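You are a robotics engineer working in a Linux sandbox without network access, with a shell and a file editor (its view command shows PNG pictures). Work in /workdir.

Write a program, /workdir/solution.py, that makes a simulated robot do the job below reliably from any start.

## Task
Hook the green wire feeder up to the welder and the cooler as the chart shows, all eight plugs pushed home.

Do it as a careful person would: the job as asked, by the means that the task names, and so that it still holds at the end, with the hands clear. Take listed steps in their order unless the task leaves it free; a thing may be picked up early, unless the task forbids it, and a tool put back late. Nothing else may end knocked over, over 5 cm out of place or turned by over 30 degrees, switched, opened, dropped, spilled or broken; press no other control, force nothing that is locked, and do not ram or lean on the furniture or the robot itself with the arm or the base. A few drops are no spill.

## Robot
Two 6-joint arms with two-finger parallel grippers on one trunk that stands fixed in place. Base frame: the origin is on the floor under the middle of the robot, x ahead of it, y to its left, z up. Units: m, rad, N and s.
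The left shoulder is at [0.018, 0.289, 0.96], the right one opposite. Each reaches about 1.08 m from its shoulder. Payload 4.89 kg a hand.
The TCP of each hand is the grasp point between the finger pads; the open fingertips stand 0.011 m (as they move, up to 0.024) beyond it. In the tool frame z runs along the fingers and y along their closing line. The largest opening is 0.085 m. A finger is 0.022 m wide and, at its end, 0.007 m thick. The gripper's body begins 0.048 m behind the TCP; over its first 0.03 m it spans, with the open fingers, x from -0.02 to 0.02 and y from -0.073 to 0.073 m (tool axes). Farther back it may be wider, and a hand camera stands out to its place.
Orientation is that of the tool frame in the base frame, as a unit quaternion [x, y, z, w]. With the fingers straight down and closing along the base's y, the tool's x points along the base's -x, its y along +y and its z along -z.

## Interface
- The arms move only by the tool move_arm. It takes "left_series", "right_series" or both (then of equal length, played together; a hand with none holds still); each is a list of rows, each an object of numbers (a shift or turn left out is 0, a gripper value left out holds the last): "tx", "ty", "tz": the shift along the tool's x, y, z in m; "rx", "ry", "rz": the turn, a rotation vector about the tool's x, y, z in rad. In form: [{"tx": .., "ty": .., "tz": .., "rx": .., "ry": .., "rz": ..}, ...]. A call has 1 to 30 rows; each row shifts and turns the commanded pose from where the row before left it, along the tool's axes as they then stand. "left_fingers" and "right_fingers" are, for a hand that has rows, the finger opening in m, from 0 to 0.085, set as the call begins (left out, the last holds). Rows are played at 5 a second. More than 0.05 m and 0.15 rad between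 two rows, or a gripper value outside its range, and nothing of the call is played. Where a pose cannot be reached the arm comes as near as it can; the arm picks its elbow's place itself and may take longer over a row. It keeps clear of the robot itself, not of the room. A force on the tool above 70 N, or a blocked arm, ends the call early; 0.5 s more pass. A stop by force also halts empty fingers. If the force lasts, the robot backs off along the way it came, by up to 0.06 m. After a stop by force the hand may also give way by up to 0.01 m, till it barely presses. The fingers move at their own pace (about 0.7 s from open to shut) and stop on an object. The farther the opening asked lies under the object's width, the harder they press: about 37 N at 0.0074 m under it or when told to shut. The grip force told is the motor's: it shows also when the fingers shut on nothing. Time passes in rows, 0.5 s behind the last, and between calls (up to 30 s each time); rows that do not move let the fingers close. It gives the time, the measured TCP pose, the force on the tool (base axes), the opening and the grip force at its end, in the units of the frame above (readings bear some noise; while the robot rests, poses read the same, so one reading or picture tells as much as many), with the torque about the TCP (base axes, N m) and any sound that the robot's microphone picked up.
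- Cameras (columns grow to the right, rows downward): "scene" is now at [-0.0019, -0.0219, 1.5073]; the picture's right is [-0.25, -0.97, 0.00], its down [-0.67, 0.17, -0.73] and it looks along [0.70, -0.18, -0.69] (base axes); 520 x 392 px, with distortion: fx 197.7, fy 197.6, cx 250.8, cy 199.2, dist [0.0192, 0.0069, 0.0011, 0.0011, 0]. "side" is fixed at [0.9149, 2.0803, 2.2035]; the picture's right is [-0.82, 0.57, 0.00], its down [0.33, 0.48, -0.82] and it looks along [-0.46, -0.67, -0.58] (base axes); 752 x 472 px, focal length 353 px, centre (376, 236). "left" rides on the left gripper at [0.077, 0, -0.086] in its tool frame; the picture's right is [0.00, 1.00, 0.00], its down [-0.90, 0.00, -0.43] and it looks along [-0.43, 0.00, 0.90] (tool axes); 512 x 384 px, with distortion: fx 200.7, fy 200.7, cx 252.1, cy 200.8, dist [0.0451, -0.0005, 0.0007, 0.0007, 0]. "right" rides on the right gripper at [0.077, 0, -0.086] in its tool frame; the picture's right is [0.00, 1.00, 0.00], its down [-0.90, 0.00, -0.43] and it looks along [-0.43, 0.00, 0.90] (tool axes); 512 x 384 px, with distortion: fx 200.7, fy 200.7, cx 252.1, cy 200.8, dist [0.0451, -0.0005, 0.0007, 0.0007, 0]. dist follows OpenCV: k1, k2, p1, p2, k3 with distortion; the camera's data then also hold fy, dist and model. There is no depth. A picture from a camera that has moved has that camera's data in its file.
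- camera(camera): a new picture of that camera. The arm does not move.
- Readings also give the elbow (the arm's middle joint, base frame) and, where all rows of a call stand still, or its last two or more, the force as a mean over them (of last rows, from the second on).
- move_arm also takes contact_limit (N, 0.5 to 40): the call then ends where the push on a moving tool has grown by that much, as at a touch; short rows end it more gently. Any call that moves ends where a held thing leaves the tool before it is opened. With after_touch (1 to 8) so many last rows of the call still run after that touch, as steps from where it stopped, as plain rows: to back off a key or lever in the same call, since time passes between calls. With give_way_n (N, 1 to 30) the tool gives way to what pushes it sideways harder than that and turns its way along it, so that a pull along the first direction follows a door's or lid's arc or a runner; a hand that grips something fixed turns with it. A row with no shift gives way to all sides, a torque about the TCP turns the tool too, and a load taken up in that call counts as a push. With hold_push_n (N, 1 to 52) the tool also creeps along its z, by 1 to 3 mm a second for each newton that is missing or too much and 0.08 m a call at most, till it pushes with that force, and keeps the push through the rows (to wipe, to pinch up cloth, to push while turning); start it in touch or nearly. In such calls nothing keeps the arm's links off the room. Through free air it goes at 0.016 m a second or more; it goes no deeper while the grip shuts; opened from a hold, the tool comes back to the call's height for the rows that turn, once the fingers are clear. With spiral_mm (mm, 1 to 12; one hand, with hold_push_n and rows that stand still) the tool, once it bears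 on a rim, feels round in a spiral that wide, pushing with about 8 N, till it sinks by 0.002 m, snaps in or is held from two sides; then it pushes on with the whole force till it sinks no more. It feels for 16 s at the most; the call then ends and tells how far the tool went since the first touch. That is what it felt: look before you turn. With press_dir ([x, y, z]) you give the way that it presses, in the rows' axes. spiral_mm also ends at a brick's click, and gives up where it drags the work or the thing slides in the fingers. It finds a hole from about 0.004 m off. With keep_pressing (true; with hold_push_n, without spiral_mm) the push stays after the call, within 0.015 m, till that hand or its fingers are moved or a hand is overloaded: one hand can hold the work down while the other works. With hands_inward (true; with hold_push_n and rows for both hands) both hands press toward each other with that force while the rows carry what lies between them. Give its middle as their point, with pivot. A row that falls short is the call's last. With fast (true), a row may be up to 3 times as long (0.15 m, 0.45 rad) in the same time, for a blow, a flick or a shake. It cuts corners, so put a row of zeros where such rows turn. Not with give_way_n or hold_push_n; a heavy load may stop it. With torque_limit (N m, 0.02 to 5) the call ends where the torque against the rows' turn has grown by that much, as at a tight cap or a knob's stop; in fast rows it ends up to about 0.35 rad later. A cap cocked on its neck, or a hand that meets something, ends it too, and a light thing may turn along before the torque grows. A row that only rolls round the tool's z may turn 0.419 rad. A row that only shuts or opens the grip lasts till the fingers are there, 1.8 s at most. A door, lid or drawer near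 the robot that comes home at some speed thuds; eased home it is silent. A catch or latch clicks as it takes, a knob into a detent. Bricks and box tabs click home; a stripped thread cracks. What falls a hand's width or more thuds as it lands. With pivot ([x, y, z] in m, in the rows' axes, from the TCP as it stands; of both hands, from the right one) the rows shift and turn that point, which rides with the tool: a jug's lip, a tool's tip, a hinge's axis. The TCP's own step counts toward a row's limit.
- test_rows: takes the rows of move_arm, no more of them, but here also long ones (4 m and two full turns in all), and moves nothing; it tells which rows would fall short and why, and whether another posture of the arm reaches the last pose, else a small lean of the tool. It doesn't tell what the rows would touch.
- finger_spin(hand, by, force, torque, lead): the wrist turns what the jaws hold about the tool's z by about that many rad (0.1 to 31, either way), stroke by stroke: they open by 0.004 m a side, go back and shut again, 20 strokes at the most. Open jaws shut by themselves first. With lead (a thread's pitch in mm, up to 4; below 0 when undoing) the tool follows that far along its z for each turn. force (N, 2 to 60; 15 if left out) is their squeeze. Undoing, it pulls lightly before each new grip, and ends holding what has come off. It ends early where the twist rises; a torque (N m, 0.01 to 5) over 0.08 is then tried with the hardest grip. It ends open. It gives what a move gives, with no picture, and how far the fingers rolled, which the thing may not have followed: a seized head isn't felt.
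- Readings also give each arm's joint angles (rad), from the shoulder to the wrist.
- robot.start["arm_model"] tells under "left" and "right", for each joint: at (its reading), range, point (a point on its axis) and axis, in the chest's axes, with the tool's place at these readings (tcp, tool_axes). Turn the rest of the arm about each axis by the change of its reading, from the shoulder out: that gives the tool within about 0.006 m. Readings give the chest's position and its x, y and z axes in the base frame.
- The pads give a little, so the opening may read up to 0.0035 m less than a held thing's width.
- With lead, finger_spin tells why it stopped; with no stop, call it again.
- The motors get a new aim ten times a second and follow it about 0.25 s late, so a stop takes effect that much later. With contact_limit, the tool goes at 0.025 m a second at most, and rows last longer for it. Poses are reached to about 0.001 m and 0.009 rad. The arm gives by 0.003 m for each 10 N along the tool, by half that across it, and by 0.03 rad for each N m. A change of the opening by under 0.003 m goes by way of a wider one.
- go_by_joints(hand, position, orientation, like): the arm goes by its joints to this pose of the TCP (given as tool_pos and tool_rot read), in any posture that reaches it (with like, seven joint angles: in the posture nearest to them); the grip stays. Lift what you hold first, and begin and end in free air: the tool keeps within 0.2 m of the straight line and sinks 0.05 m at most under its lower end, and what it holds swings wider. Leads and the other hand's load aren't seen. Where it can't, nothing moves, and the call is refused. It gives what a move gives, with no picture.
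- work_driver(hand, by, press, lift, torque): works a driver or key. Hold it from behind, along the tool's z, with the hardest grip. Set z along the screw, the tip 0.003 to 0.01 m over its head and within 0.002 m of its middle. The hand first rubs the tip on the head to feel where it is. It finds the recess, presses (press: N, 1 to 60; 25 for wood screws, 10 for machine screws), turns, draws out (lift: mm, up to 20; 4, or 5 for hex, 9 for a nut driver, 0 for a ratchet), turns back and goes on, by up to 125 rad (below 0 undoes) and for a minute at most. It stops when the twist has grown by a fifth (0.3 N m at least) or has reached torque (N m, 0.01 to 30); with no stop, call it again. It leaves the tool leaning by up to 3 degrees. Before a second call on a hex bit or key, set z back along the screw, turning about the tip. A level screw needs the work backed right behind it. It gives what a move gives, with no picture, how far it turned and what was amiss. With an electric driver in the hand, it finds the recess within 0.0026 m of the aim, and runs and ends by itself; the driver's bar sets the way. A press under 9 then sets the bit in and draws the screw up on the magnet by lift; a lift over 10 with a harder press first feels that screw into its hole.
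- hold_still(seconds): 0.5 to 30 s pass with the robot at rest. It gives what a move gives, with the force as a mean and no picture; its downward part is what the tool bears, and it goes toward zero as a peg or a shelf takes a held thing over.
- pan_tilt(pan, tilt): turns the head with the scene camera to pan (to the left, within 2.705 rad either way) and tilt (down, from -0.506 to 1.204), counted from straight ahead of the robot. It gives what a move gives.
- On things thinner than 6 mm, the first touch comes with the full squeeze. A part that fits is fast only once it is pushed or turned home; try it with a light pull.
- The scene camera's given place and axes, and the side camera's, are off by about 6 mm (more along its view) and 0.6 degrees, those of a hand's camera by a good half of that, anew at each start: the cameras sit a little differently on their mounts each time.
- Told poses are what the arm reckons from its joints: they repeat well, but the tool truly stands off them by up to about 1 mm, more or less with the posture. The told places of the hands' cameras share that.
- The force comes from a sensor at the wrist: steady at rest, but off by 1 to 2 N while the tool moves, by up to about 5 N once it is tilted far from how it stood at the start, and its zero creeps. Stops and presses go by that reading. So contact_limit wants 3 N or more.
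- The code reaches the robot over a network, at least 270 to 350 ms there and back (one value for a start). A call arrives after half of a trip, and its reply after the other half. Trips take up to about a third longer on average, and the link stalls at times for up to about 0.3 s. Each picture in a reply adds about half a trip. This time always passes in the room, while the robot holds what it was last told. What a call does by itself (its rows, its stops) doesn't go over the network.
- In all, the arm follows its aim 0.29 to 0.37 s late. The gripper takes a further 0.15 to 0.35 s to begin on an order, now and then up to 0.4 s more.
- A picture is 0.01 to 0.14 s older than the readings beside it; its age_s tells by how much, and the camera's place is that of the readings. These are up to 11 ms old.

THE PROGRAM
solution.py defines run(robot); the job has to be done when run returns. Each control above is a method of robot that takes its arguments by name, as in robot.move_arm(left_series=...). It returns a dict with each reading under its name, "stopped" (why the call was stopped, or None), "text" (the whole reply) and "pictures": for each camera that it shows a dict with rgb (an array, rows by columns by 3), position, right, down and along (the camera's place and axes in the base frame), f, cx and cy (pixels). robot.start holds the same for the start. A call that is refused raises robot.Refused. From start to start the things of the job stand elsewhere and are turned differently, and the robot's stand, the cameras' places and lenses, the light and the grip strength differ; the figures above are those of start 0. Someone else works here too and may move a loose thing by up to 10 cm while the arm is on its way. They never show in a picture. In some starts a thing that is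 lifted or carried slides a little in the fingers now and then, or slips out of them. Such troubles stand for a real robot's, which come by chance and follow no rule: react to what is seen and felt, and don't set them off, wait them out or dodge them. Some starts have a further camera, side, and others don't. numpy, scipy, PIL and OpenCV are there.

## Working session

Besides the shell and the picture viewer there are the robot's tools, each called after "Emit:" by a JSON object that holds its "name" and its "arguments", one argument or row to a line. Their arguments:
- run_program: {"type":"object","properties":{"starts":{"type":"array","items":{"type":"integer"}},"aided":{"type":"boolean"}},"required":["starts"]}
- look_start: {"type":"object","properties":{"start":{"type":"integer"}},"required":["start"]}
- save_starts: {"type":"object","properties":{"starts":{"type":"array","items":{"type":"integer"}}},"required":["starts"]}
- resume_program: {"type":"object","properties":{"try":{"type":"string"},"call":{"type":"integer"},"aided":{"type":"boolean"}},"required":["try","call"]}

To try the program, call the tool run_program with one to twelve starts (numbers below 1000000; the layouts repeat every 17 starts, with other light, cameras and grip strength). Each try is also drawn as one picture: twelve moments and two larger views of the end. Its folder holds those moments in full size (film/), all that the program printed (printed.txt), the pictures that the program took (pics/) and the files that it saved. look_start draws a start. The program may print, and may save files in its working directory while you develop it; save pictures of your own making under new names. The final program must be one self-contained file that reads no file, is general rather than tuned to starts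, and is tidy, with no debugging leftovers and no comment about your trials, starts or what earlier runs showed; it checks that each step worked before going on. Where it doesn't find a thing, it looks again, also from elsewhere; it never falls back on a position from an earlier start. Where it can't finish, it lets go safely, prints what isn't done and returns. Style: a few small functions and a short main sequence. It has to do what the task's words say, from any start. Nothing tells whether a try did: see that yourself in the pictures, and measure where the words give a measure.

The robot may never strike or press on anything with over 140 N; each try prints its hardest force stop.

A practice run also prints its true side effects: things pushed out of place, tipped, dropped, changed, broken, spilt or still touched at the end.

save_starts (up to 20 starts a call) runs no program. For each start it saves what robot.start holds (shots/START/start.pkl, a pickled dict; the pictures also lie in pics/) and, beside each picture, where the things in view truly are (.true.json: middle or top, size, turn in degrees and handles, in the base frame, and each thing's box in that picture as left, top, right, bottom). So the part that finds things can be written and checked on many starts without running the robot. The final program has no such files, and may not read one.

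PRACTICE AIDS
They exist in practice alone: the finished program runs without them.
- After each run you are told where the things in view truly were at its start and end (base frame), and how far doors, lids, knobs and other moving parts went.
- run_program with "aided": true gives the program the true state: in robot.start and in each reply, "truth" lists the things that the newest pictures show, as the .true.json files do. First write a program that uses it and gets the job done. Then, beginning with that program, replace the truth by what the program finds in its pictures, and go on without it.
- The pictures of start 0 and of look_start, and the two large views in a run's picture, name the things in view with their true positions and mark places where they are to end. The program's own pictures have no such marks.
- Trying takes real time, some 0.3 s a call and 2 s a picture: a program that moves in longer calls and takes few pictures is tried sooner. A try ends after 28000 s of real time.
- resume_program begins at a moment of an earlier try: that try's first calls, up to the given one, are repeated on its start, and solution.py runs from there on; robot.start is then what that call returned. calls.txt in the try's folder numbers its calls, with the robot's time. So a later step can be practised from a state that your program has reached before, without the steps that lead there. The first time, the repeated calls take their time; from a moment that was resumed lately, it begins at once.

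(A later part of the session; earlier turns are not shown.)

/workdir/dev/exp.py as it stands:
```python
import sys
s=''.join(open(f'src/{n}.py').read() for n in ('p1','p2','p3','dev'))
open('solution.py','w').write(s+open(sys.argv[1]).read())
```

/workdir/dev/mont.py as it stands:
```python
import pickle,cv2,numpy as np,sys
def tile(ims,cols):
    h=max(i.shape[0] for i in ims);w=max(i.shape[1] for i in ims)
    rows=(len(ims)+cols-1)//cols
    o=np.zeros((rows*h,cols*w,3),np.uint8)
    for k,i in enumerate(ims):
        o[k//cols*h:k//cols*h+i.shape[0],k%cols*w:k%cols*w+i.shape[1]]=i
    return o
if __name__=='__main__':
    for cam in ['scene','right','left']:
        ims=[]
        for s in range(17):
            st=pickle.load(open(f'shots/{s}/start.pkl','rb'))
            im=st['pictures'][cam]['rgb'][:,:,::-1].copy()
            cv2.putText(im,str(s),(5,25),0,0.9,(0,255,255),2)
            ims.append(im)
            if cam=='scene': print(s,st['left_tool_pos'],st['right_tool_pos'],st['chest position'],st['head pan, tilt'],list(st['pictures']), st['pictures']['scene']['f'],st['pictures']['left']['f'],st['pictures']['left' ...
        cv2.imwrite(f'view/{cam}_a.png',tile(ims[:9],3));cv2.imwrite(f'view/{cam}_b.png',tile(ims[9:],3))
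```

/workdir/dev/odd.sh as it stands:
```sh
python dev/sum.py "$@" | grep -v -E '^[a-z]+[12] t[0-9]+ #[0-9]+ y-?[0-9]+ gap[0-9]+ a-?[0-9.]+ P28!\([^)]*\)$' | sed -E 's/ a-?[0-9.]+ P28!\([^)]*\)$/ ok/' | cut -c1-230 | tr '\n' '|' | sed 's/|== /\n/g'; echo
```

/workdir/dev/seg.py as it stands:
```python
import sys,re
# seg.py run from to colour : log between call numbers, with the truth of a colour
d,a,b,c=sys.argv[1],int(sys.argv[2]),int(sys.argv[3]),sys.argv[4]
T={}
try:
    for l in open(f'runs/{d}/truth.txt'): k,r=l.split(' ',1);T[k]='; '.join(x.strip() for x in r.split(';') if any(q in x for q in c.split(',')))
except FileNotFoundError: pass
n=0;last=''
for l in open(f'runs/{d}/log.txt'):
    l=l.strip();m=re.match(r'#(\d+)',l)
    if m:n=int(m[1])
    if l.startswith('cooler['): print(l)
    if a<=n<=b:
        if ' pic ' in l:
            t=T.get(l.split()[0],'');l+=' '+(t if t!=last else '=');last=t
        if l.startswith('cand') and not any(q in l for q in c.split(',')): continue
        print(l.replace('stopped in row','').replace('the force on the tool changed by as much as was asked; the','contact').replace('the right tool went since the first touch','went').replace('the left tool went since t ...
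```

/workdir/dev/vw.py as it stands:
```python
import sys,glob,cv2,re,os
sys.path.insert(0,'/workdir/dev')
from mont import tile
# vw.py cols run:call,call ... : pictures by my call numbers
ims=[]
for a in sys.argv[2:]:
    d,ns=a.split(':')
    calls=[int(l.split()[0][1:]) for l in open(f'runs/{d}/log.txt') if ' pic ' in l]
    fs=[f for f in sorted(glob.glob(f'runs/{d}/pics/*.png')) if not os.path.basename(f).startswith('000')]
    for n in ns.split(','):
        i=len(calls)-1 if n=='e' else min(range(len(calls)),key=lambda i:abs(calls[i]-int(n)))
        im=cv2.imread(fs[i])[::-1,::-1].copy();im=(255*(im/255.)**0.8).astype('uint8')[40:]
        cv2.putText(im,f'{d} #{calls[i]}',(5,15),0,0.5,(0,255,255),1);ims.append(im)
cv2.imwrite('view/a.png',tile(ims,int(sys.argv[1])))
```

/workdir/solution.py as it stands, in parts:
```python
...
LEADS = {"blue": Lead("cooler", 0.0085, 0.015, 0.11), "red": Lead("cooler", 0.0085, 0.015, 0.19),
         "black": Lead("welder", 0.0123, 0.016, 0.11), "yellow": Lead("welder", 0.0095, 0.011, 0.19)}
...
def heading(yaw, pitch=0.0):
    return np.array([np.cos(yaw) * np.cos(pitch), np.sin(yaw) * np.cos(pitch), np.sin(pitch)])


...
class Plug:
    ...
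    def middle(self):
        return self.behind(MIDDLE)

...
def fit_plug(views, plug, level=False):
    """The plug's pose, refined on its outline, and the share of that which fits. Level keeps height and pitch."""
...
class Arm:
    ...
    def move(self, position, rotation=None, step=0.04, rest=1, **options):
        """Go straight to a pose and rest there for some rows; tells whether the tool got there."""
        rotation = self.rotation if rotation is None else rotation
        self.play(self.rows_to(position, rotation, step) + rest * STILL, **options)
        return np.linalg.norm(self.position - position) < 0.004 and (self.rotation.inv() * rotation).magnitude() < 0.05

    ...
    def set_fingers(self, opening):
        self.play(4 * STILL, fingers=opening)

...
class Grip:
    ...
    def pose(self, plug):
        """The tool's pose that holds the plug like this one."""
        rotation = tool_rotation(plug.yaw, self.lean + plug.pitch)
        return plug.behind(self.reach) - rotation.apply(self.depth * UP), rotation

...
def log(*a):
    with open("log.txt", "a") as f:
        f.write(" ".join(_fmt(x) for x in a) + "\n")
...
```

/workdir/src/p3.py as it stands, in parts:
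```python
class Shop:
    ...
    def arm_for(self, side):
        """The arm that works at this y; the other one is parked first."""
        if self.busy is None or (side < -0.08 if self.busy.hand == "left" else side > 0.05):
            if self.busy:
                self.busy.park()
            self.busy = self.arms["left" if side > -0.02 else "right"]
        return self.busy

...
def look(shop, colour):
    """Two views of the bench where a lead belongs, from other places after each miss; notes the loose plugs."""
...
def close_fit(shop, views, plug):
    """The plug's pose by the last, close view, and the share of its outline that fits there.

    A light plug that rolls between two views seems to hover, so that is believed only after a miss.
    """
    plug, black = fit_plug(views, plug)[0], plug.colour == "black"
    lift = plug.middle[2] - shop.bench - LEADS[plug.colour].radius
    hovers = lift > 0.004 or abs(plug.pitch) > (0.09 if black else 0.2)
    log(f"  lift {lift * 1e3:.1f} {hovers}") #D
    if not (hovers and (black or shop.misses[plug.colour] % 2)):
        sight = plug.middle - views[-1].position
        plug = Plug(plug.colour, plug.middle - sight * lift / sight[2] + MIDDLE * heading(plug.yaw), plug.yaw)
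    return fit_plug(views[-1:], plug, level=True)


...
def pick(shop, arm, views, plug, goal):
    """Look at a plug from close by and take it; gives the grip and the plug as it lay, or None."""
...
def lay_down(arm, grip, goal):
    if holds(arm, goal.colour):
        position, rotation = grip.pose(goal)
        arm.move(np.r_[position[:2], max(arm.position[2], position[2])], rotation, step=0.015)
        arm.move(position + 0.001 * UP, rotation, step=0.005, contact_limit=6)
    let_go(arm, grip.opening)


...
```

Emit:
{"name": "run_program", "arguments": {
  "starts": [46,51,56,58,59,61,62,64,67,66],
  "aided": true
}}

```text
start 46: the program ran to its end; ended at 457 s after 215 calls; force stops 0; side effects: none; picture: runs/022_start46/film.png
truly, at the start (base frame, m): black power lead middle [0.724, -0.46, 0.747]; black plug middle [0.775, -0.366, 0.752], turned -63.0 degrees; black plug middle [0.831, -0.472, 0.752], turned -62.0 degrees; yellow control lead middle [0.68, -0.441, 0.744]; yellow plug middle [0.804, -0.309, 0.749], turned -89.0 degrees; yellow plug middle [0.808, -0.569, 0.749], turned -89.0 degrees; blue hose middle [0.685, -0.017, 0.745]; blue plug middle [0.775, 0.041, 0.748], turned -91.0 degrees; blue plug middle [0.773, -0.079, 0.748], turned -91.0 degrees; red hose middle [0.666, 0.033, 0.745]; red plug middle [0.832, 0.096, 0.748], turned -114.0 degrees; red plug middle [0.731, -0.133, 0.748], turned -114.0 degrees
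truly, at the end (base frame, m): black power lead middle [0.805, -0.363, 0.794]; black plug middle [0.872, -0.306, 0.802], turned -92.0 degrees; black plug middle [0.916, -0.41, 0.801], turned -92.0 degrees; yellow control lead middle [0.764, -0.356, 0.773]; yellow plug middle [0.87, -0.237, 0.802], turned -90.0 degrees; yellow plug middle [0.908, -0.475, 0.801], turned -94.0 degrees; blue hose middle [0.793, -0.046, 0.796]; blue plug middle [0.892, 0.02, 0.801], turned -80.0 degrees; blue plug middle [0.872, -0.104, 0.802], turned -89.0 degrees; red hose middle [0.749, -0.052, 0.784]; red plug middle [0.879, 0.084, 0.801], turned -79.0 degrees; red plug middle [0.872, -0.169, 0.801], turned -90.0 degrees
All eight plugs are home.

start 51: the program ran to its end; ended at 461 s after 202 calls; force stops 0; side effects: none; picture: runs/022_start51/film.png
truly, at the start (base frame, m): black power lead middle [0.675, -0.314, 0.747]; black plug middle [0.758, -0.246, 0.752], turned -85.0 degrees; black plug middle [0.768, -0.366, 0.752], turned -85.0 degrees; yellow control lead middle [0.678, -0.352, 0.744]; yellow plug middle [0.758, -0.189, 0.749], turned -72.0 degrees; yellow plug middle [0.838, -0.436, 0.749], turned -72.0 degrees; blue hose middle [0.688, 0.086, 0.745]; blue plug middle [0.774, 0.149, 0.748], turned -88.0 degrees; blue plug middle [0.778, 0.029, 0.748], turned -88.0 degrees; red hose middle [0.655, 0.047, 0.745]; red plug middle [0.752, 0.196, 0.748], turned -78.0 degrees; red plug middle [0.804, -0.048, 0.748], turned -78.0 degrees
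truly, at the end (base frame, m): black power lead middle [0.8, -0.265, 0.793]; black plug middle [0.872, -0.206, 0.802], turned -91.0 degrees; black plug middle [0.905, -0.321, 0.801], turned -94.0 degrees; yellow control lead middle [0.758, -0.258, 0.774]; yellow plug middle [0.87, -0.137, 0.802], turned -91.0 degrees; yellow plug middle [0.895, -0.385, 0.802], turned -97.0 degrees; blue hose middle [0.796, 0.062, 0.797]; blue plug middle [0.897, 0.118, 0.801], turned -91.0 degrees; blue plug middle [0.872, -0.003, 0.802], turned -91.0 degrees; red hose middle [0.759, 0.06, 0.785]; red plug middle [0.897, 0.184, 0.801], turned -90.0 degrees; red plug middle [0.872, -0.069, 0.801], turned -90.0 degrees
All eight plugs are home.

start 56: the program ran to its end; ended at 425 s after 196 calls; force stops 0; side effects: none; picture: runs/022_start56/film.png
truly, at the start (base frame, m): black power lead middle [0.687, -0.47, 0.747]; black plug middle [0.762, -0.395, 0.752], turned -79.0 degrees; black plug middle [0.785, -0.513, 0.752], turned -79.0 degrees; yellow control lead middle [0.659, -0.48, 0.744]; yellow plug middle [0.749, -0.323, 0.749], turned -76.0 degrees; yellow plug middle [0.813, -0.575, 0.749], turned -76.0 degrees; blue hose middle [0.745, -0.081, 0.745]; blue plug middle [0.84, -0.03, 0.748], turned -96.0 degrees; blue plug middle [0.827, -0.15, 0.748], turned -96.0 degrees; red hose middle [0.663, -0.113, 0.745]; red plug middle [0.774, 0.027, 0.748], turned -83.0 degrees; red plug middle [0.804, -0.222, 0.748], turned -83.0 degrees
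truly, at the end (base frame, m): black power lead middle [0.78, -0.404, 0.795]; black plug middle [0.872, -0.356, 0.802], turned -92.0 degrees; black plug middle [0.869, -0.458, 0.801], turned -89.0 degrees; yellow control lead middle [0.743, -0.403, 0.772]; yellow plug middle [0.87, -0.287, 0.801], turned -90.0 degrees; yellow plug middle [0.865, -0.523, 0.801], turned -91.0 degrees; blue hose middle [0.786, -0.095, 0.797]; blue plug middle [0.879, -0.036, 0.801], turned -90.0 degrees; blue plug middle [0.872, -0.153, 0.802], turned -89.0 degrees; red hose middle [0.748, -0.096, 0.786]; red plug middle [0.877, 0.03, 0.801], turned -88.0 degrees; red plug middle [0.872, -0.219, 0.801], turned -90.0 degrees
All eight plugs are home.

start 58: the program ran to its end; ended at 471 s after 219 calls; force stops 0; side effects: none; picture: runs/022_start58/film.png
truly, at the start (base frame, m): black power lead middle [0.707, -0.37, 0.747]; black plug middle [0.774, -0.286, 0.752], turned -73.0 degrees; black plug middle [0.81, -0.4, 0.752], turned -72.0 degrees; yellow control lead middle [0.643, -0.359, 0.744]; yellow plug middle [0.773, -0.233, 0.749], turned -92.0 degrees; yellow plug middle [0.764, -0.493, 0.749], turned -92.0 degrees; blue hose middle [0.693, 0.027, 0.745]; blue plug middle [0.769, 0.102, 0.748], turned -80.0 degrees; blue plug middle [0.79, -0.016, 0.748], turned -80.0 degrees; red hose middle [0.677, 0.062, 0.745]; red plug middle [0.822, 0.164, 0.748], turned -100.0 degrees; red plug middle [0.781, -0.083, 0.748], turned -99.0 degrees
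truly, at the end (base frame, m): black power lead middle [0.799, -0.295, 0.795]; black plug middle [0.882, -0.246, 0.802], turned -94.0 degrees; black plug middle [0.895, -0.356, 0.802], turned -99.0 degrees; yellow control lead middle [0.756, -0.286, 0.771]; yellow plug middle [0.881, -0.177, 0.801], turned -92.0 degrees; yellow plug middle [0.879, -0.418, 0.801], turned -102.0 degrees; blue hose middle [0.797, 0.01, 0.798]; blue plug middle [0.887, 0.068, 0.802], turned -88.0 degrees; blue plug middle [0.887, -0.045, 0.802], turned -90.0 degrees; red hose middle [0.756, 0.009, 0.786]; red plug middle [0.882, 0.134, 0.802], turned -86.0 degrees; red plug middle [0.885, -0.11, 0.801], turned -91.0 degrees
All eight plugs are home.

start 59: the program ran to its end; ended at 495 s after 219 calls; force stops 0; side effects: none; picture: runs/022_start59/film.png
truly, at the start (base frame, m): black power lead middle [0.716, -0.425, 0.747]; black plug middle [0.754, -0.325, 0.752], turned -55.0 degrees; black plug middle [0.823, -0.423, 0.752], turned -55.0 degrees; yellow control lead middle [0.684, -0.347, 0.744]; yellow plug middle [0.822, -0.23, 0.749], turned -96.0 degrees; yellow plug middle [0.796, -0.489, 0.749], turned -96.0 degrees; blue hose middle [0.707, 0.049, 0.745]; blue plug middle [0.801, 0.1, 0.748], turned -96.0 degrees; blue plug middle [0.789, -0.02, 0.748], turned -96.0 degrees; red hose middle [0.651, 0.052, 0.745]; red plug middle [0.8, 0.149, 0.748], turned -102.0 degrees; red plug middle [0.75, -0.096, 0.748], turned -102.0 degrees
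truly, at the end (base frame, m): black power lead middle [0.792, -0.304, 0.795]; black plug middle [0.872, -0.256, 0.802], turned -93.0 degrees; black plug middle [0.891, -0.357, 0.801], turned -95.0 degrees; yellow control lead middle [0.749, -0.297, 0.77]; yellow plug middle [0.87, -0.187, 0.801], turned -90.0 degrees; yellow plug middle [0.88, -0.42, 0.801], turned -99.0 degrees; blue hose middle [0.792, 0.003, 0.796]; blue plug middle [0.89, 0.059, 0.801], turned -89.0 degrees; blue plug middle [0.872, -0.054, 0.802], turned -89.0 degrees; red hose middle [0.752, 0.002, 0.784]; red plug middle [0.887, 0.124, 0.801], turned -88.0 degrees; red plug middle [0.872, -0.119, 0.801], turned -90.0 degrees
All eight plugs are home.

start 61: the program ran to its end; ended at 410 s after 196 calls; force stops 0; side effects: none; picture: runs/022_start61/film.png
truly, at the start (base frame, m): black power lead middle [0.716, -0.399, 0.747]; black plug middle [0.82, -0.377, 0.752], turned -112.0 degrees; black plug middle [0.775, -0.488, 0.752], turned -112.0 degrees; yellow control lead middle [0.634, -0.479, 0.744]; yellow plug middle [0.725, -0.323, 0.749], turned -76.0 degrees; yellow plug middle [0.787, -0.576, 0.749], turned -76.0 degrees; blue hose middle [0.706, -0.079, 0.745]; blue plug middle [0.781, -0.002, 0.748], turned -79.0 degrees; blue plug middle [0.805, -0.12, 0.748], turned -78.0 degrees; red hose middle [0.653, -0.039, 0.745]; red plug middle [0.8, 0.061, 0.748], turned -100.0 degrees; red plug middle [0.754, -0.185, 0.748], turned -100.0 degrees
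truly, at the end (base frame, m): black power lead middle [0.791, -0.41, 0.795]; black plug middle [0.872, -0.356, 0.802], turned -92.0 degrees; black plug middle [0.889, -0.464, 0.801], turned -92.0 degrees; yellow control lead middle [0.75, -0.405, 0.773]; yellow plug middle [0.87, -0.287, 0.802], turned -90.0 degrees; yellow plug middle [0.881, -0.528, 0.801], turned -94.0 degrees; blue hose middle [0.781, -0.093, 0.797]; blue plug middle [0.867, -0.031, 0.801], turned -92.0 degrees; blue plug middle [0.872, -0.153, 0.802], turned -90.0 degrees; red hose middle [0.746, -0.091, 0.786]; red plug middle [0.869, 0.035, 0.802], turned -92.0 degrees; red plug middle [0.872, -0.219, 0.801], turned -90.0 degrees
All eight plugs are home.

start 62: the program ran to its end; ended at 494 s after 220 calls; force stops 0; side effects: none; picture: runs/022_start62/film.png
truly, at the start (base frame, m): black power lead middle [0.726, -0.385, 0.747]; black plug middle [0.8, -0.308, 0.752], turned -78.0 degrees; black plug middle [0.825, -0.425, 0.752], turned -78.0 degrees; yellow control lead middle [0.658, -0.32, 0.744]; yellow plug middle [0.819, -0.238, 0.749], turned -109.0 degrees; yellow plug middle [0.734, -0.484, 0.749], turned -109.0 degrees; blue hose middle [0.734, 0.009, 0.745]; blue plug middle [0.822, 0.069, 0.748], turned -90.0 degrees; blue plug middle [0.822, -0.051, 0.748], turned -90.0 degrees; red hose middle [0.627, 0.045, 0.744]; red plug middle [0.766, 0.155, 0.748], turned -96.0 degrees; red plug middle [0.739, -0.093, 0.748], turned -96.0 degrees
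truly, at the end (base frame, m): black power lead middle [0.793, -0.314, 0.795]; black plug middle [0.872, -0.256, 0.802], turned -91.0 degrees; black plug middle [0.892, -0.368, 0.801], turned -91.0 degrees; yellow control lead middle [0.755, -0.31, 0.772]; yellow plug middle [0.87, -0.187, 0.801], turned -90.0 degrees; yellow plug middle [0.888, -0.433, 0.801], turned -92.0 degrees; blue hose middle [0.778, 0.012, 0.798]; blue plug middle [0.86, 0.076, 0.801], turned -92.0 degrees; blue plug middle [0.872, -0.052, 0.802], turned -91.0 degrees; red hose middle [0.744, 0.012, 0.785]; red plug middle [0.864, 0.142, 0.801], turned -93.0 degrees; red plug middle [0.872, -0.119, 0.801], turned -90.0 degrees
All eight plugs are home.

start 64: the program ran to its end; ended at 487 s after 219 calls; force stops 0; side effects: none; picture: runs/022_start64/film.png
truly, at the start (base frame, m): black power lead middle [0.702, -0.361, 0.747]; black plug middle [0.788, -0.298, 0.752], turned -88.0 degrees; black plug middle [0.792, -0.418, 0.752], turned -88.0 degrees; yellow control lead middle [0.694, -0.379, 0.744]; yellow plug middle [0.823, -0.251, 0.749], turned -91.0 degrees; yellow plug middle [0.817, -0.511, 0.749], turned -91.0 degrees; blue hose middle [0.697, 0.032, 0.745]; blue plug middle [0.775, 0.105, 0.748], turned -81.0 degrees; blue plug middle [0.793, -0.014, 0.748], turned -81.0 degrees; red hose middle [0.655, 0.062, 0.745]; red plug middle [0.802, 0.162, 0.748], turned -101.0 degrees; red plug middle [0.756, -0.084, 0.748], turned -100.0 degrees
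truly, at the end (base frame, m): black power lead middle [0.783, -0.312, 0.794]; black plug middle [0.872, -0.256, 0.802], turned -91.0 degrees; black plug middle [0.872, -0.369, 0.801], turned -89.0 degrees; yellow control lead middle [0.746, -0.311, 0.774]; yellow plug middle [0.87, -0.187, 0.802], turned -90.0 degrees; yellow plug middle [0.87, -0.435, 0.802], turned -90.0 degrees; blue hose middle [0.798, 0.001, 0.797]; blue plug middle [0.902, 0.06, 0.802], turned -80.0 degrees; blue plug middle [0.872, -0.054, 0.802], turned -88.0 degrees; red hose middle [0.752, -0.006, 0.784]; red plug middle [0.888, 0.123, 0.801], turned -78.0 degrees; red plug middle [0.872, -0.119, 0.801], turned -89.0 degrees
All eight plugs are home.

start 67: the program ran to its end; ended at 422 s after 200 calls; force stops 0; side effects: none; picture: runs/022_start67/film.png
truly, at the start (base frame, m): black power lead middle [0.702, -0.418, 0.747]; black plug middle [0.773, -0.338, 0.752], turned -76.0 degrees; black plug middle [0.802, -0.455, 0.752], turned -76.0 degrees; yellow control lead middle [0.654, -0.381, 0.744]; yellow plug middle [0.773, -0.245, 0.749], turned -87.0 degrees; yellow plug middle [0.785, -0.505, 0.749], turned -87.0 degrees; blue hose middle [0.706, -0.036, 0.745]; blue plug middle [0.795, 0.023, 0.748], turned -91.0 degrees; blue plug middle [0.793, -0.098, 0.748], turned -91.0 degrees; red hose middle [0.681, -0.005, 0.745]; red plug middle [0.824, 0.101, 0.748], turned -98.0 degrees; red plug middle [0.79, -0.146, 0.748], turned -98.0 degrees
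truly, at the end (base frame, m): black power lead middle [0.782, -0.366, 0.795]; black plug middle [0.878, -0.313, 0.802], turned -88.0 degrees; black plug middle [0.865, -0.424, 0.801], turned -90.0 degrees; yellow control lead middle [0.741, -0.366, 0.773]; yellow plug middle [0.871, -0.244, 0.801], turned -87.0 degrees; yellow plug middle [0.861, -0.489, 0.801], turned -92.0 degrees; blue hose middle [0.783, -0.046, 0.796]; blue plug middle [0.877, 0.019, 0.801], turned -89.0 degrees; blue plug middle [0.864, -0.11, 0.802], turned -88.0 degrees; red hose middle [0.748, -0.049, 0.787]; red plug middle [0.875, 0.085, 0.801], turned -89.0 degrees; red plug middle [0.868, -0.176, 0.801], turned -86.0 degrees
All eight plugs are home.

start 66: the program ran to its end; ended at 485 s after 219 calls; force stops 0; side effects: none; picture: runs/022_start66/film.png
truly, at the start (base frame, m): black power lead middle [0.714, -0.336, 0.75]; black plug middle [0.8, -0.272, 0.752], turned -88.0 degrees; black plug middle [0.804, -0.394, 0.753], turned -88.0 degrees; yellow control lead middle [0.682, -0.234, 0.744]; yellow plug middle [0.794, -0.093, 0.749], turned -84.0 degrees; yellow plug middle [0.82, -0.351, 0.749], turned -85.0 degrees; blue hose middle [0.729, 0.077, 0.745]; blue plug middle [0.812, 0.144, 0.748], turned -85.0 degrees; blue plug middle [0.822, 0.024, 0.748], turned -85.0 degrees; red hose middle [0.684, 0.091, 0.745]; red plug middle [0.821, 0.204, 0.748], turned -95.0 degrees; red plug middle [0.799, -0.045, 0.748], turned -95.0 degrees
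truly, at the end (base frame, m): black power lead middle [0.802, -0.264, 0.795]; black plug middle [0.872, -0.207, 0.801], turned -91.0 degrees; black plug middle [0.909, -0.305, 0.802], turned -89.0 degrees; yellow control lead middle [0.763, -0.256, 0.772]; yellow plug middle [0.87, -0.137, 0.802], turned -90.0 degrees; yellow plug middle [0.905, -0.37, 0.801], turned -91.0 degrees; blue hose middle [0.787, 0.043, 0.796]; blue plug middle [0.882, 0.101, 0.801], turned -81.0 degrees; blue plug middle [0.871, -0.005, 0.802], turned -87.0 degrees; red hose middle [0.741, 0.037, 0.783]; red plug middle [0.868, 0.165, 0.801], turned -79.0 degrees; red plug middle [0.872, -0.07, 0.801], turned -89.0 degrees
All eight plugs are home.
```

```bash
cd /workdir; ls runs | tail -11 | tr '\n' ' '; echo; bash dev/odd.sh 022
```

```text
021_start25 022_start46 022_start51 022_start56 022_start58 022_start59 022_start61 022_start62 022_start64 022_start66 022_start67 
== runs/022_start46|blue2 t46 #26 y-1 gap17 GRIP21. ok|black2 t248 ROOM yellow #116 y2 gap19
runs/022_start51|blue2 t50 #26 y3 gap17 GRIP44.6 ok
runs/022_start56|blue2 t46 #26 y-6 gap17 GRIP25.7 ok
runs/022_start58|blue2 t46 #26 y11 gap17 GRIP39.7 ok|black2 t265 ROOM yellow #120 y-2 gap19
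runs/022_start59|blue2 t47 #26 y-5 gap17 GRIP23.9 ok|black2 t275 ROOM yellow #120 y-5 gap19
runs/022_start61|blue2 t45 #26 y12 gap17 GRIP26.6 ok
runs/022_start62|blue2 t47 #26 y1 gap17 GRIP32.3 ok|red1 t205 #92 y19 gap16 a0.5 P28-(-9,-2.0) PR0!(5,-0.2)|black2 t274 ROOM yellow #121 y-19 gap19
runs/022_start64|blue2 t48 #26 y9 gap17 GRIP41.3 ok|black2 t271 ROOM yellow #120 y-1 gap19
runs/022_start66|blue2 t46 #26 y5 gap17 GRIP24.1 ok|red2 t146 ROOM yellow #70 y5 gap19|red2 t187 ROOM yellow #85 y-6 gap17 ok|black1 t345 lift 5.5 True #155 y-10 p-10 gap23 ok
runs/022_start67|blue2 t45 #26 y-1 gap17 GRIP27. ok|
```

```bash
cd /workdir; cat > dev/stress.py <<'E'


_carry = carry
_rng = None
_drops = [0]
def carry(arm, grip, plug, goal, height):
    global _rng
    if _rng is None:
        _rng = np.random.default_rng(int(arm.robot.start["pictures"]["left"]["rgb"].sum()) % 100000)
    if _rng.random() < 0.4 and _drops[0] < 4:
        _drops[0] += 1
        f = _rng.choice([0.0, 0.5, 1.0, 1.0])
        start = np.r_[plug.shoulder[:2] - 0.025 * heading(plug.yaw)[:2], height]
        arm.move(*grip.pose(Plug(plug.colour, start, plug.yaw)), step=0.015)
        mid = start + f * (np.r_[goal.shoulder[:2], height] - start)
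        arm.move(*grip.pose(Plug(plug.colour, mid, plug.yaw + f * (goal.yaw - plug.yaw))), step=0.015)
        kind = _rng.choice(["drop", "drop", "slide"])
        log(f"NOTE {kind.upper()}{f}")
        if kind == "drop":
            arm.set_fingers(0.045)
            arm.set_fingers(0.0)
            return False
        # a slide: the plug is believed to sit elsewhere in the fingers than it does
        grip.depth += _rng.uniform(-0.007, 0.007)
        grip.reach += _rng.uniform(-0.007, 0.007)
        grip.lean += _rng.uniform(-0.12, 0.12)
    return _carry(arm, grip, plug, goal, height)
E
python dev/exp.py dev/stress.py; python -c "compile(open('solution.py').read(),'s','exec')"
```

```text
(no output)
```

Emit:
{"name": "run_program", "arguments": {
  "starts": [69,71,72,77,80,83,74,82],
  "aided": true
}}

```text
start 69: the program ran to its end; ended at 558 s after 260 calls; force stops 0; side effects: none; picture: runs/023_start69/film.png
truly, at the start (base frame, m): black power lead middle [0.677, -0.288, 0.747]; black plug middle [0.776, -0.247, 0.752], turned -102.0 degrees; black plug middle [0.752, -0.365, 0.752], turned -101.0 degrees; yellow control lead middle [0.613, -0.285, 0.74]; yellow plug middle [0.735, -0.154, 0.749], turned -89.0 degrees; yellow plug middle [0.741, -0.41, 0.749], turned -89.0 degrees; blue hose middle [0.661, -0.029, 0.745]; blue plug middle [0.75, 0.03, 0.748], turned -91.0 degrees; blue plug middle [0.749, -0.09, 0.748], turned -91.0 degrees; red hose middle [0.698, 0.056, 0.748]; red plug middle [0.797, 0.214, 0.748], turned -73.0 degrees; red plug middle [0.844, -0.046, 0.748], turned -80.0 degrees
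truly, at the end (base frame, m): black power lead middle [0.778, -0.262, 0.796]; black plug middle [0.869, -0.208, 0.802], turned -94.0 degrees; black plug middle [0.864, -0.326, 0.801], turned -92.0 degrees; yellow control lead middle [0.741, -0.262, 0.775]; yellow plug middle [0.87, -0.139, 0.801], turned -94.0 degrees; yellow plug middle [0.859, -0.392, 0.802], turned -92.0 degrees; blue hose middle [0.78, 0.044, 0.797]; blue plug middle [0.86, 0.107, 0.802], turned -84.0 degrees; blue plug middle [0.879, -0.006, 0.801], turned -91.0 degrees; red hose middle [0.735, 0.042, 0.786]; red plug middle [0.851, 0.172, 0.801], turned -83.0 degrees; red plug middle [0.876, -0.072, 0.801], turned -91.0 degrees
All eight plugs are home.

start 71: the program ran to its end; ended at 641 s after 282 calls; force stops 0; side effects: none; picture: runs/023_start71/film.png
truly, at the start (base frame, m): black power lead middle [0.722, -0.385, 0.747]; black plug middle [0.792, -0.304, 0.752], turned -75.0 degrees; black plug middle [0.823, -0.42, 0.752], turned -75.0 degrees; yellow control lead middle [0.652, -0.383, 0.744]; yellow plug middle [0.744, -0.228, 0.749], turned -77.0 degrees; yellow plug middle [0.803, -0.481, 0.749], turned -77.0 degrees; blue hose middle [0.725, 0.007, 0.745]; blue plug middle [0.788, 0.094, 0.748], turned -70.0 degrees; blue plug middle [0.829, -0.019, 0.748], turned -70.0 degrees; red hose middle [0.687, 0.044, 0.745]; red plug middle [0.816, 0.166, 0.748], turned -91.0 degrees; red plug middle [0.81, -0.084, 0.748], turned -91.0 degrees
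truly, at the end (base frame, m): black power lead middle [0.801, -0.306, 0.794]; black plug middle [0.872, -0.256, 0.802], turned -92.0 degrees; black plug middle [0.908, -0.356, 0.802], turned -98.0 degrees; yellow control lead middle [0.756, -0.296, 0.771]; yellow plug middle [0.87, -0.187, 0.801], turned -90.0 degrees; yellow plug middle [0.893, -0.419, 0.802], turned -101.0 degrees; blue hose middle [0.801, -0.009, 0.796]; blue plug middle [0.909, 0.044, 0.802], turned -75.0 degrees; blue plug middle [0.871, -0.055, 0.802], turned -87.0 degrees; red hose middle [0.751, -0.021, 0.781]; red plug middle [0.888, 0.106, 0.801], turned -73.0 degrees; red plug middle [0.872, -0.12, 0.801], turned -88.0 degrees
All eight plugs are home.

start 72: the program ran to its end; ended at 499 s after 221 calls; force stops 0; side effects: none; picture: runs/023_start72/film.png
truly, at the start (base frame, m): black power lead middle [0.702, -0.453, 0.747]; black plug middle [0.781, -0.38, 0.752], turned -82.0 degrees; black plug middle [0.799, -0.499, 0.752], turned -81.0 degrees; yellow control lead middle [0.619, -0.457, 0.742]; yellow plug middle [0.727, -0.313, 0.749], turned -83.0 degrees; yellow plug middle [0.76, -0.569, 0.749], turned -83.0 degrees; blue hose middle [0.725, -0.038, 0.745]; blue plug middle [0.831, -0.029, 0.748], turned -119.0 degrees; blue plug middle [0.773, -0.134, 0.748], turned -119.0 degrees; red hose middle [0.677, -0.084, 0.745]; red plug middle [0.81, 0.034, 0.748], turned -93.0 degrees; red plug middle [0.796, -0.216, 0.748], turned -93.0 degrees
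truly, at the end (base frame, m): black power lead middle [0.783, -0.414, 0.796]; black plug middle [0.871, -0.356, 0.802], turned -91.0 degrees; black plug middle [0.873, -0.471, 0.801], turned -87.0 degrees; yellow control lead middle [0.75, -0.413, 0.772]; yellow plug middle [0.869, -0.287, 0.801], turned -90.0 degrees; yellow plug middle [0.874, -0.537, 0.802], turned -87.0 degrees; blue hose middle [0.793, -0.092, 0.796]; blue plug middle [0.892, -0.029, 0.801], turned -85.0 degrees; blue plug middle [0.872, -0.153, 0.802], turned -89.0 degrees; red hose middle [0.752, -0.097, 0.786]; red plug middle [0.884, 0.036, 0.801], turned -83.0 degrees; red plug middle [0.872, -0.219, 0.802], turned -90.0 degrees
All eight plugs are home.

start 77: the program ran to its end; ended at 652 s after 286 calls; force stops 0; side effects: none; picture: runs/023_start77/film.png
truly, at the start (base frame, m): black power lead middle [0.692, -0.471, 0.747]; black plug middle [0.775, -0.403, 0.752], turned -85.0 degrees; black plug middle [0.786, -0.523, 0.752], turned -85.0 degrees; yellow control lead middle [0.692, -0.462, 0.744]; yellow plug middle [0.807, -0.32, 0.749], turned -81.0 degrees; yellow plug middle [0.831, -0.578, 0.749], turned -88.0 degrees; blue hose middle [0.763, -0.029, 0.745]; blue plug middle [0.867, -0.006, 0.748], turned -112.0 degrees; blue plug middle [0.822, -0.118, 0.748], turned -112.0 degrees; red hose middle [0.644, -0.125, 0.745]; red plug middle [0.713, 0.038, 0.748], turned -67.0 degrees; red plug middle [0.809, -0.192, 0.748], turned -67.0 degrees
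truly, at the end (base frame, m): black power lead middle [0.794, -0.419, 0.793]; black plug middle [0.886, -0.361, 0.802], turned -89.0 degrees; black plug middle [0.881, -0.476, 0.801], turned -87.0 degrees; yellow control lead middle [0.756, -0.419, 0.775]; yellow plug middle [0.88, -0.292, 0.801], turned -87.0 degrees; yellow plug middle [0.88, -0.542, 0.801], turned -88.0 degrees; blue hose middle [0.807, -0.091, 0.799]; blue plug middle [0.915, -0.035, 0.802], turned -88.0 degrees; blue plug middle [0.874, -0.157, 0.801], turned -88.0 degrees; red hose middle [0.771, -0.096, 0.787]; red plug middle [0.912, 0.031, 0.802], turned -88.0 degrees; red plug middle [0.878, -0.224, 0.802], turned -87.0 degrees
All eight plugs are home.

start 80: the program ran to its end; ended at 587 s after 271 calls; force stops 0; side effects: none; picture: runs/023_start80/film.png
truly, at the start (base frame, m): black power lead middle [0.724, -0.46, 0.747]; black plug middle [0.775, -0.366, 0.752], turned -63.0 degrees; black plug middle [0.831, -0.472, 0.752], turned -62.0 degrees; yellow control lead middle [0.68, -0.441, 0.744]; yellow plug middle [0.804, -0.309, 0.749], turned -89.0 degrees; yellow plug middle [0.808, -0.569, 0.749], turned -89.0 degrees; blue hose middle [0.685, -0.017, 0.745]; blue plug middle [0.775, 0.041, 0.748], turned -91.0 degrees; blue plug middle [0.773, -0.079, 0.748], turned -91.0 degrees; red hose middle [0.666, 0.033, 0.745]; red plug middle [0.832, 0.096, 0.748], turned -114.0 degrees; red plug middle [0.731, -0.133, 0.748], turned -114.0 degrees
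truly, at the end (base frame, m): black power lead middle [0.805, -0.363, 0.794]; black plug middle [0.872, -0.306, 0.802], turned -92.0 degrees; black plug middle [0.916, -0.41, 0.801], turned -92.0 degrees; yellow control lead middle [0.764, -0.357, 0.773]; yellow plug middle [0.87, -0.237, 0.802], turned -90.0 degrees; yellow plug middle [0.908, -0.475, 0.802], turned -95.0 degrees; blue hose middle [0.794, -0.046, 0.796]; blue plug middle [0.892, 0.02, 0.801], turned -80.0 degrees; blue plug middle [0.872, -0.104, 0.802], turned -89.0 degrees; red hose middle [0.749, -0.052, 0.783]; red plug middle [0.879, 0.084, 0.801], turned -79.0 degrees; red plug middle [0.872, -0.169, 0.801], turned -89.0 degrees
All eight plugs are home.

start 83: the program ran to its end; ended at 770 s after 356 calls; force stops 0; side effects: none; picture: runs/023_start83/film.png
truly, at the start (base frame, m): black power lead middle [0.714, -0.336, 0.75]; black plug middle [0.8, -0.272, 0.752], turned -88.0 degrees; black plug middle [0.804, -0.394, 0.753], turned -88.0 degrees; yellow control lead middle [0.682, -0.234, 0.744]; yellow plug middle [0.794, -0.093, 0.749], turned -84.0 degrees; yellow plug middle [0.82, -0.351, 0.749], turned -85.0 degrees; blue hose middle [0.729, 0.077, 0.745]; blue plug middle [0.812, 0.144, 0.748], turned -85.0 degrees; blue plug middle [0.822, 0.024, 0.748], turned -85.0 degrees; red hose middle [0.684, 0.091, 0.745]; red plug middle [0.821, 0.204, 0.748], turned -95.0 degrees; red plug middle [0.799, -0.045, 0.748], turned -95.0 degrees
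truly, at the end (base frame, m): black power lead middle [0.801, -0.262, 0.794]; black plug middle [0.872, -0.206, 0.802], turned -91.0 degrees; black plug middle [0.909, -0.305, 0.801], turned -88.0 degrees; yellow control lead middle [0.762, -0.258, 0.775]; yellow plug middle [0.87, -0.137, 0.802], turned -90.0 degrees; yellow plug middle [0.905, -0.37, 0.802], turned -91.0 degrees; blue hose middle [0.787, 0.043, 0.796]; blue plug middle [0.881, 0.101, 0.801], turned -81.0 degrees; blue plug middle [0.872, -0.005, 0.802], turned -87.0 degrees; red hose middle [0.742, 0.037, 0.783]; red plug middle [0.868, 0.165, 0.801], turned -80.0 degrees; red plug middle [0.871, -0.07, 0.801], turned -89.0 degrees
All eight plugs are home.

start 74: the program ran to its end; ended at 561 s after 245 calls; force stops 0; side effects: none; picture: runs/023_start74/film.png
truly, at the start (base frame, m): black power lead middle [0.724, -0.436, 0.747]; black plug middle [0.797, -0.357, 0.752], turned -77.0 degrees; black plug middle [0.824, -0.475, 0.752], turned -77.0 degrees; yellow control lead middle [0.672, -0.439, 0.744]; yellow plug middle [0.78, -0.294, 0.749], turned -83.0 degrees; yellow plug middle [0.813, -0.552, 0.749], turned -83.0 degrees; blue hose middle [0.66, -0.041, 0.745]; blue plug middle [0.742, 0.028, 0.748], turned -84.0 degrees; blue plug middle [0.755, -0.091, 0.748], turned -84.0 degrees; red hose middle [0.629, -0.053, 0.744]; red plug middle [0.754, 0.073, 0.748], turned -89.0 degrees; red plug middle [0.757, -0.176, 0.748], turned -89.0 degrees
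truly, at the end (base frame, m): black power lead middle [0.79, -0.358, 0.794]; black plug middle [0.865, -0.3, 0.802], turned -93.0 degrees; black plug middle [0.892, -0.415, 0.801], turned -92.0 degrees; yellow control lead middle [0.752, -0.353, 0.775]; yellow plug middle [0.865, -0.231, 0.802], turned -93.0 degrees; yellow plug middle [0.886, -0.48, 0.802], turned -93.0 degrees; blue hose middle [0.781, -0.041, 0.797]; blue plug middle [0.867, 0.016, 0.801], turned -92.0 degrees; blue plug middle [0.873, -0.098, 0.802], turned -91.0 degrees; red hose middle [0.743, -0.039, 0.785]; red plug middle [0.868, 0.082, 0.801], turned -91.0 degrees; red plug middle [0.871, -0.163, 0.801], turned -92.0 degrees
All eight plugs are home.

start 82: the program ran to its end; ended at 587 s after 256 calls; force stops 0; side effects: none; picture: runs/023_start82/film.png
truly, at the start (base frame, m): black power lead middle [0.666, -0.474, 0.747]; black plug middle [0.721, -0.382, 0.752], turned -65.0 degrees; black plug middle [0.772, -0.491, 0.752], turned -65.0 degrees; yellow control lead middle [0.663, -0.444, 0.744]; yellow plug middle [0.821, -0.355, 0.749], turned -107.0 degrees; yellow plug middle [0.746, -0.604, 0.749], turned -107.0 degrees; blue hose middle [0.697, -0.166, 0.745]; blue plug middle [0.789, -0.111, 0.748], turned -93.0 degrees; blue plug middle [0.783, -0.231, 0.748], turned -93.0 degrees; red hose middle [0.642, -0.181, 0.745]; red plug middle [0.755, -0.044, 0.748], turned -84.0 degrees; red plug middle [0.781, -0.292, 0.748], turned -84.0 degrees
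truly, at the end (base frame, m): black power lead middle [0.783, -0.405, 0.794]; black plug middle [0.869, -0.354, 0.802], turned -93.0 degrees; black plug middle [0.877, -0.459, 0.801], turned -90.0 degrees; yellow control lead middle [0.745, -0.402, 0.774]; yellow plug middle [0.867, -0.285, 0.802], turned -91.0 degrees; yellow plug middle [0.872, -0.524, 0.802], turned -92.0 degrees; blue hose middle [0.778, -0.098, 0.798]; blue plug middle [0.863, -0.04, 0.802], turned -91.0 degrees; blue plug middle [0.872, -0.152, 0.802], turned -89.0 degrees; red hose middle [0.74, -0.096, 0.786]; red plug middle [0.863, 0.026, 0.801], turned -91.0 degrees; red plug middle [0.871, -0.217, 0.801], turned -91.0 degrees
All eight plugs are home.
```

```bash
cd /workdir; bash dev/odd.sh 023 | sed -E 's/ t[0-9]+ / /g; s/ gap(1[6-9]|2[3-5])//g; s/GRIP[0-9.]+//g' | cut -c1-1100
```

```text
== runs/023_start69| joined True False outer first|blue2 #68 y-1  DROP0.5 THUD <#74   ['heard: thud']>|blue2 #83 y-4  ok|black2 #131 y-12 DROP0.5|yellow2 #186 y1 DROP1.0 THUD <#192   ['heard: thud']>|yellow2 #201 y-12 DROP0.0 THUD <#207   ['heard: thud']>
runs/023_start71|blue2 ROOM red #26 y-1  SLIDE0.0|blue2 #43 y21  ok|red1 #109 y14 SLIDE1.0 a-0.5 P28-(-16,-0.7) P28-(-17,-0.6) P28-(-16,-0.5)|black2 lift -0.7 True #168 y15 DROP0.5 THUD <#174   ['heard: thud']>|yellow1 #243 y-8 DROP1.0 THUD <#249   ['heard: thud']>
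runs/023_start72|blue2 #26 y-28  ok|red2 #66 y-3 DROP1.0 THUD <#72   ['heard: thud']>|black2 lift 0.4 True #127 y8 a-0.8 P28-(-14,-0.5) P28-(-14,-0.2) P28-(-3,0.0) PR0-(-2,0.3) PR-5!(0,-0.1)
runs/023_start74|blue2 #26 y6  DROP1.0|blue2 #41 y12  ok|blue1 #61 y13 DROP0.0|black2 ROOM yellow #146 y7
runs/023_start77|blue2 #26 y-22  DROP1.0|blue2 ROOM red #41 y22 |blue2 #56 y10  DROP1.0|blue2 #71 y11  DROP0.0 joined False False|yellow2 #132 y9 DROP0.5 THUD <#138   ['heard: thud']>|blue2 #201 y3  ok|blue1 #221 y-15 a-1.8 P28-(10,1.9) PR0!(18,-0.9)
runs/023_start80|blue2 #26 y-1  ok|blue1 #46 y16 SLIDE1.0 a-0.2 P28-(5,-4.5) PR0-(15,-4.0)|blue1 #70 y14 DROP0.5 THUD <#76   ['heard: thud']>|red2 #105 y-24 SLIDE0.5 ok|red1 #129 y3 DROP1.0 THUD <#135   ['heard: thud']>|black2 ROOM yellow #172 y1
runs/023_start82|blue2 ROOM red #26 y6 |blue2 #41 y-3  ok|blue1 #61 y10 DROP0.0 THUD <#67   ['heard: thud']>|black2 ROOM yellow #142 y-17 DROP1.0|black1 #177 y-30 DROP0.0
runs/023_start83|blue2 #26 y5  DROP0.5|blue2 #41 y8  ok|red2 ROOM yellow #85 y7|red2 ROOM yellow #100 y-5 ok|black2 lift 1.4 True #150 y1 DROP1.0|black1 t416|black1 t421|black1 t443|black1 #205 y-2 fit1.00/0.50 short15.9|black1 ROOM yellow #214 y6|black1 lift 1.3 True #229 y-4 ok|yellow2 #249 y5 gap20 SLIDE0.5 a1.0 P28-(-18,-0.2) P28-(-18,-0.7) P28-(-18,0.0)|yellow2 #280 y-1 short7.6|yellow2 #289 y-5 DROP1.0 THUD <#295   ['heard: thud']>|
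```

```bash
cd /workdir; for r in 71:168 72:127 83:150 83:205 83:229; do s=${r%:*}; k=${r#*:}; echo "-- $r"; python dev/seg.py 023_start$s $k $((k+1)) black | grep -E 'pic|lift|refit' | cut -c1-150; done; python dev/vw.py 2 023_start83:159,163,203,205
```

```text
-- 71:168
#168 pic right black [0.792, -0.304, 0.752] 15 0; black [0.823, -0.42, 0.752] 15 0
lift -0.7 True
refit 1.00 1.00 black[0.7909 -0.3045 0.7508 yaw 15 pitch -6]
-- 72:127
#127 pic right black [0.781, -0.38, 0.752] 8 0; black [0.799, -0.499, 0.752] 9 0
lift 0.4 True
refit 1.00 1.00 black[0.7808 -0.3802 0.7507 yaw 8 pitch -5]
-- 83:150
#150 pic right black [0.8, -0.272, 0.752] 2 0; black [0.804, -0.394, 0.753] 2 2
lift 1.4 True
refit 1.00 0.88 black[0.8037 -0.3941 0.7527 yaw 1 pitch -7]
-- 83:205
#205 pic right black [0.872, -0.207, 0.802] 0 0; black [0.851, -0.324, 0.753] -2 3
lift 1.1 False
refit 1.00 0.50 black[0.8485 -0.3239 0.7519 yaw -2 pitch -0]
-- 83:229
#229 pic right black [0.872, -0.207, 0.802] 0 -1; black [0.853, -0.325, 0.753] -5 3
lift 1.3 True
refit 1.00 0.94 black[0.8520 -0.3249 0.7526 yaw -4 pitch -7]
```

View /workdir/view/a.png

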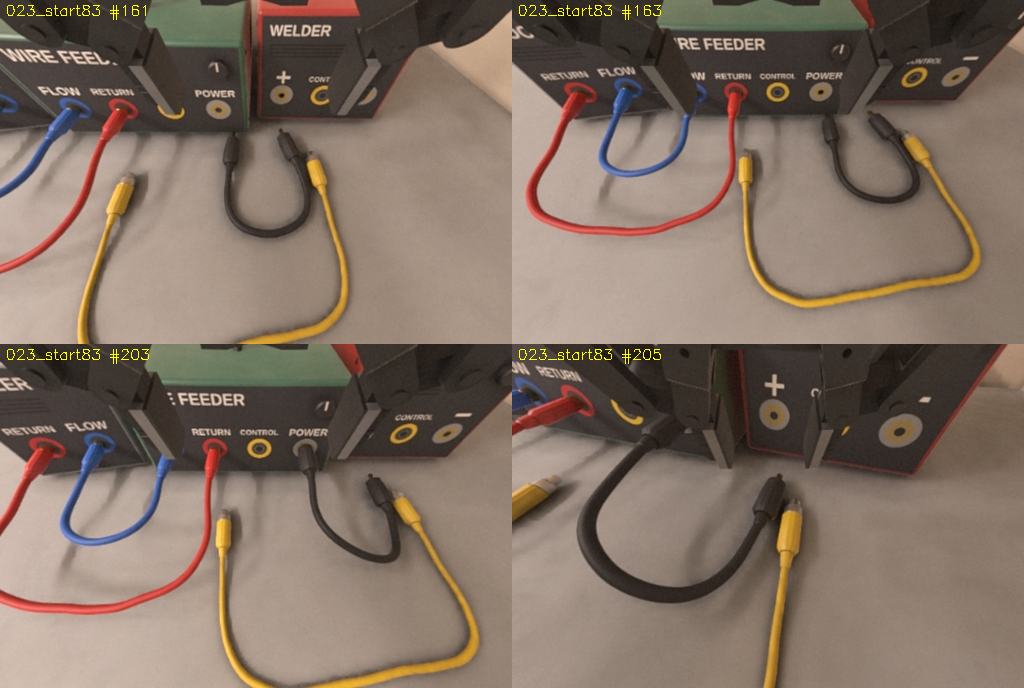

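```bash
cd /workdir; python - <<'E'
s=open('src/p3.py').read()
s=s.replace('''    plug, black = fit_plug(views, plug)[0], plug.colour == "black"
''','''    plug = fit_plug(views, plug)[0]
''')
s=s.replace("abs(plug.pitch) > (0.09 if black else 0.2)","abs(plug.pitch) > 0.14")
s=s.replace("(hovers and (black or shop","(hovers and (plug.colour == \"black\" or shop")
open('src/p3.py','w').write(s)
E
cat > dev/scramble.py <<'E'


_hook_up = hook_up
def hook_up(shop):
    rng = np.random.default_rng(int(shop.busy.robot.start["pictures"]["left"]["rgb"].sum()) % 100000)
    for colour in rng.permutation(list(LEADS))[:2]:
        colour = str(colour)
        d, turn = np.array([rng.uniform(-0.05, 0.04), rng.choice([-1, 1]) * rng.uniform(0.04, 0.09), 0]), rng.uniform(-0.4, 0.4)
        for i in ((0, 1) if d[1] > 0 else (1, 0)):
            views = look(shop, colour)
            if len(shop.loose[colour]) < 2:
                break
            plug = shop.loose[colour][i]
            s = plug.shoulder + d
            s[0], s[1], s[2] = min(s[0], shop.front - 0.03), max(s[1], shop.panels["feeder"].middle[1] - 0.37), shop.bench + LEADS[colour].radius
            goal = Plug(colour, s, float(np.clip(plug.yaw + turn, -0.6, 0.6)))
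            arm = shop.arm_for(plug.middle[1])
            taken = pick(shop, arm, views, plug, goal)
            if taken:
                carry(arm, *taken, goal, shop.bench + 0.05)
                lay_down(arm, taken[0], goal)
    log("NOTE SCRAMBLED")
    _hook_up(shop)
E
python dev/exp.py dev/scramble.py; python -c "compile(open('solution.py').read(),'s','exec')"
```

```text
(no output)
```

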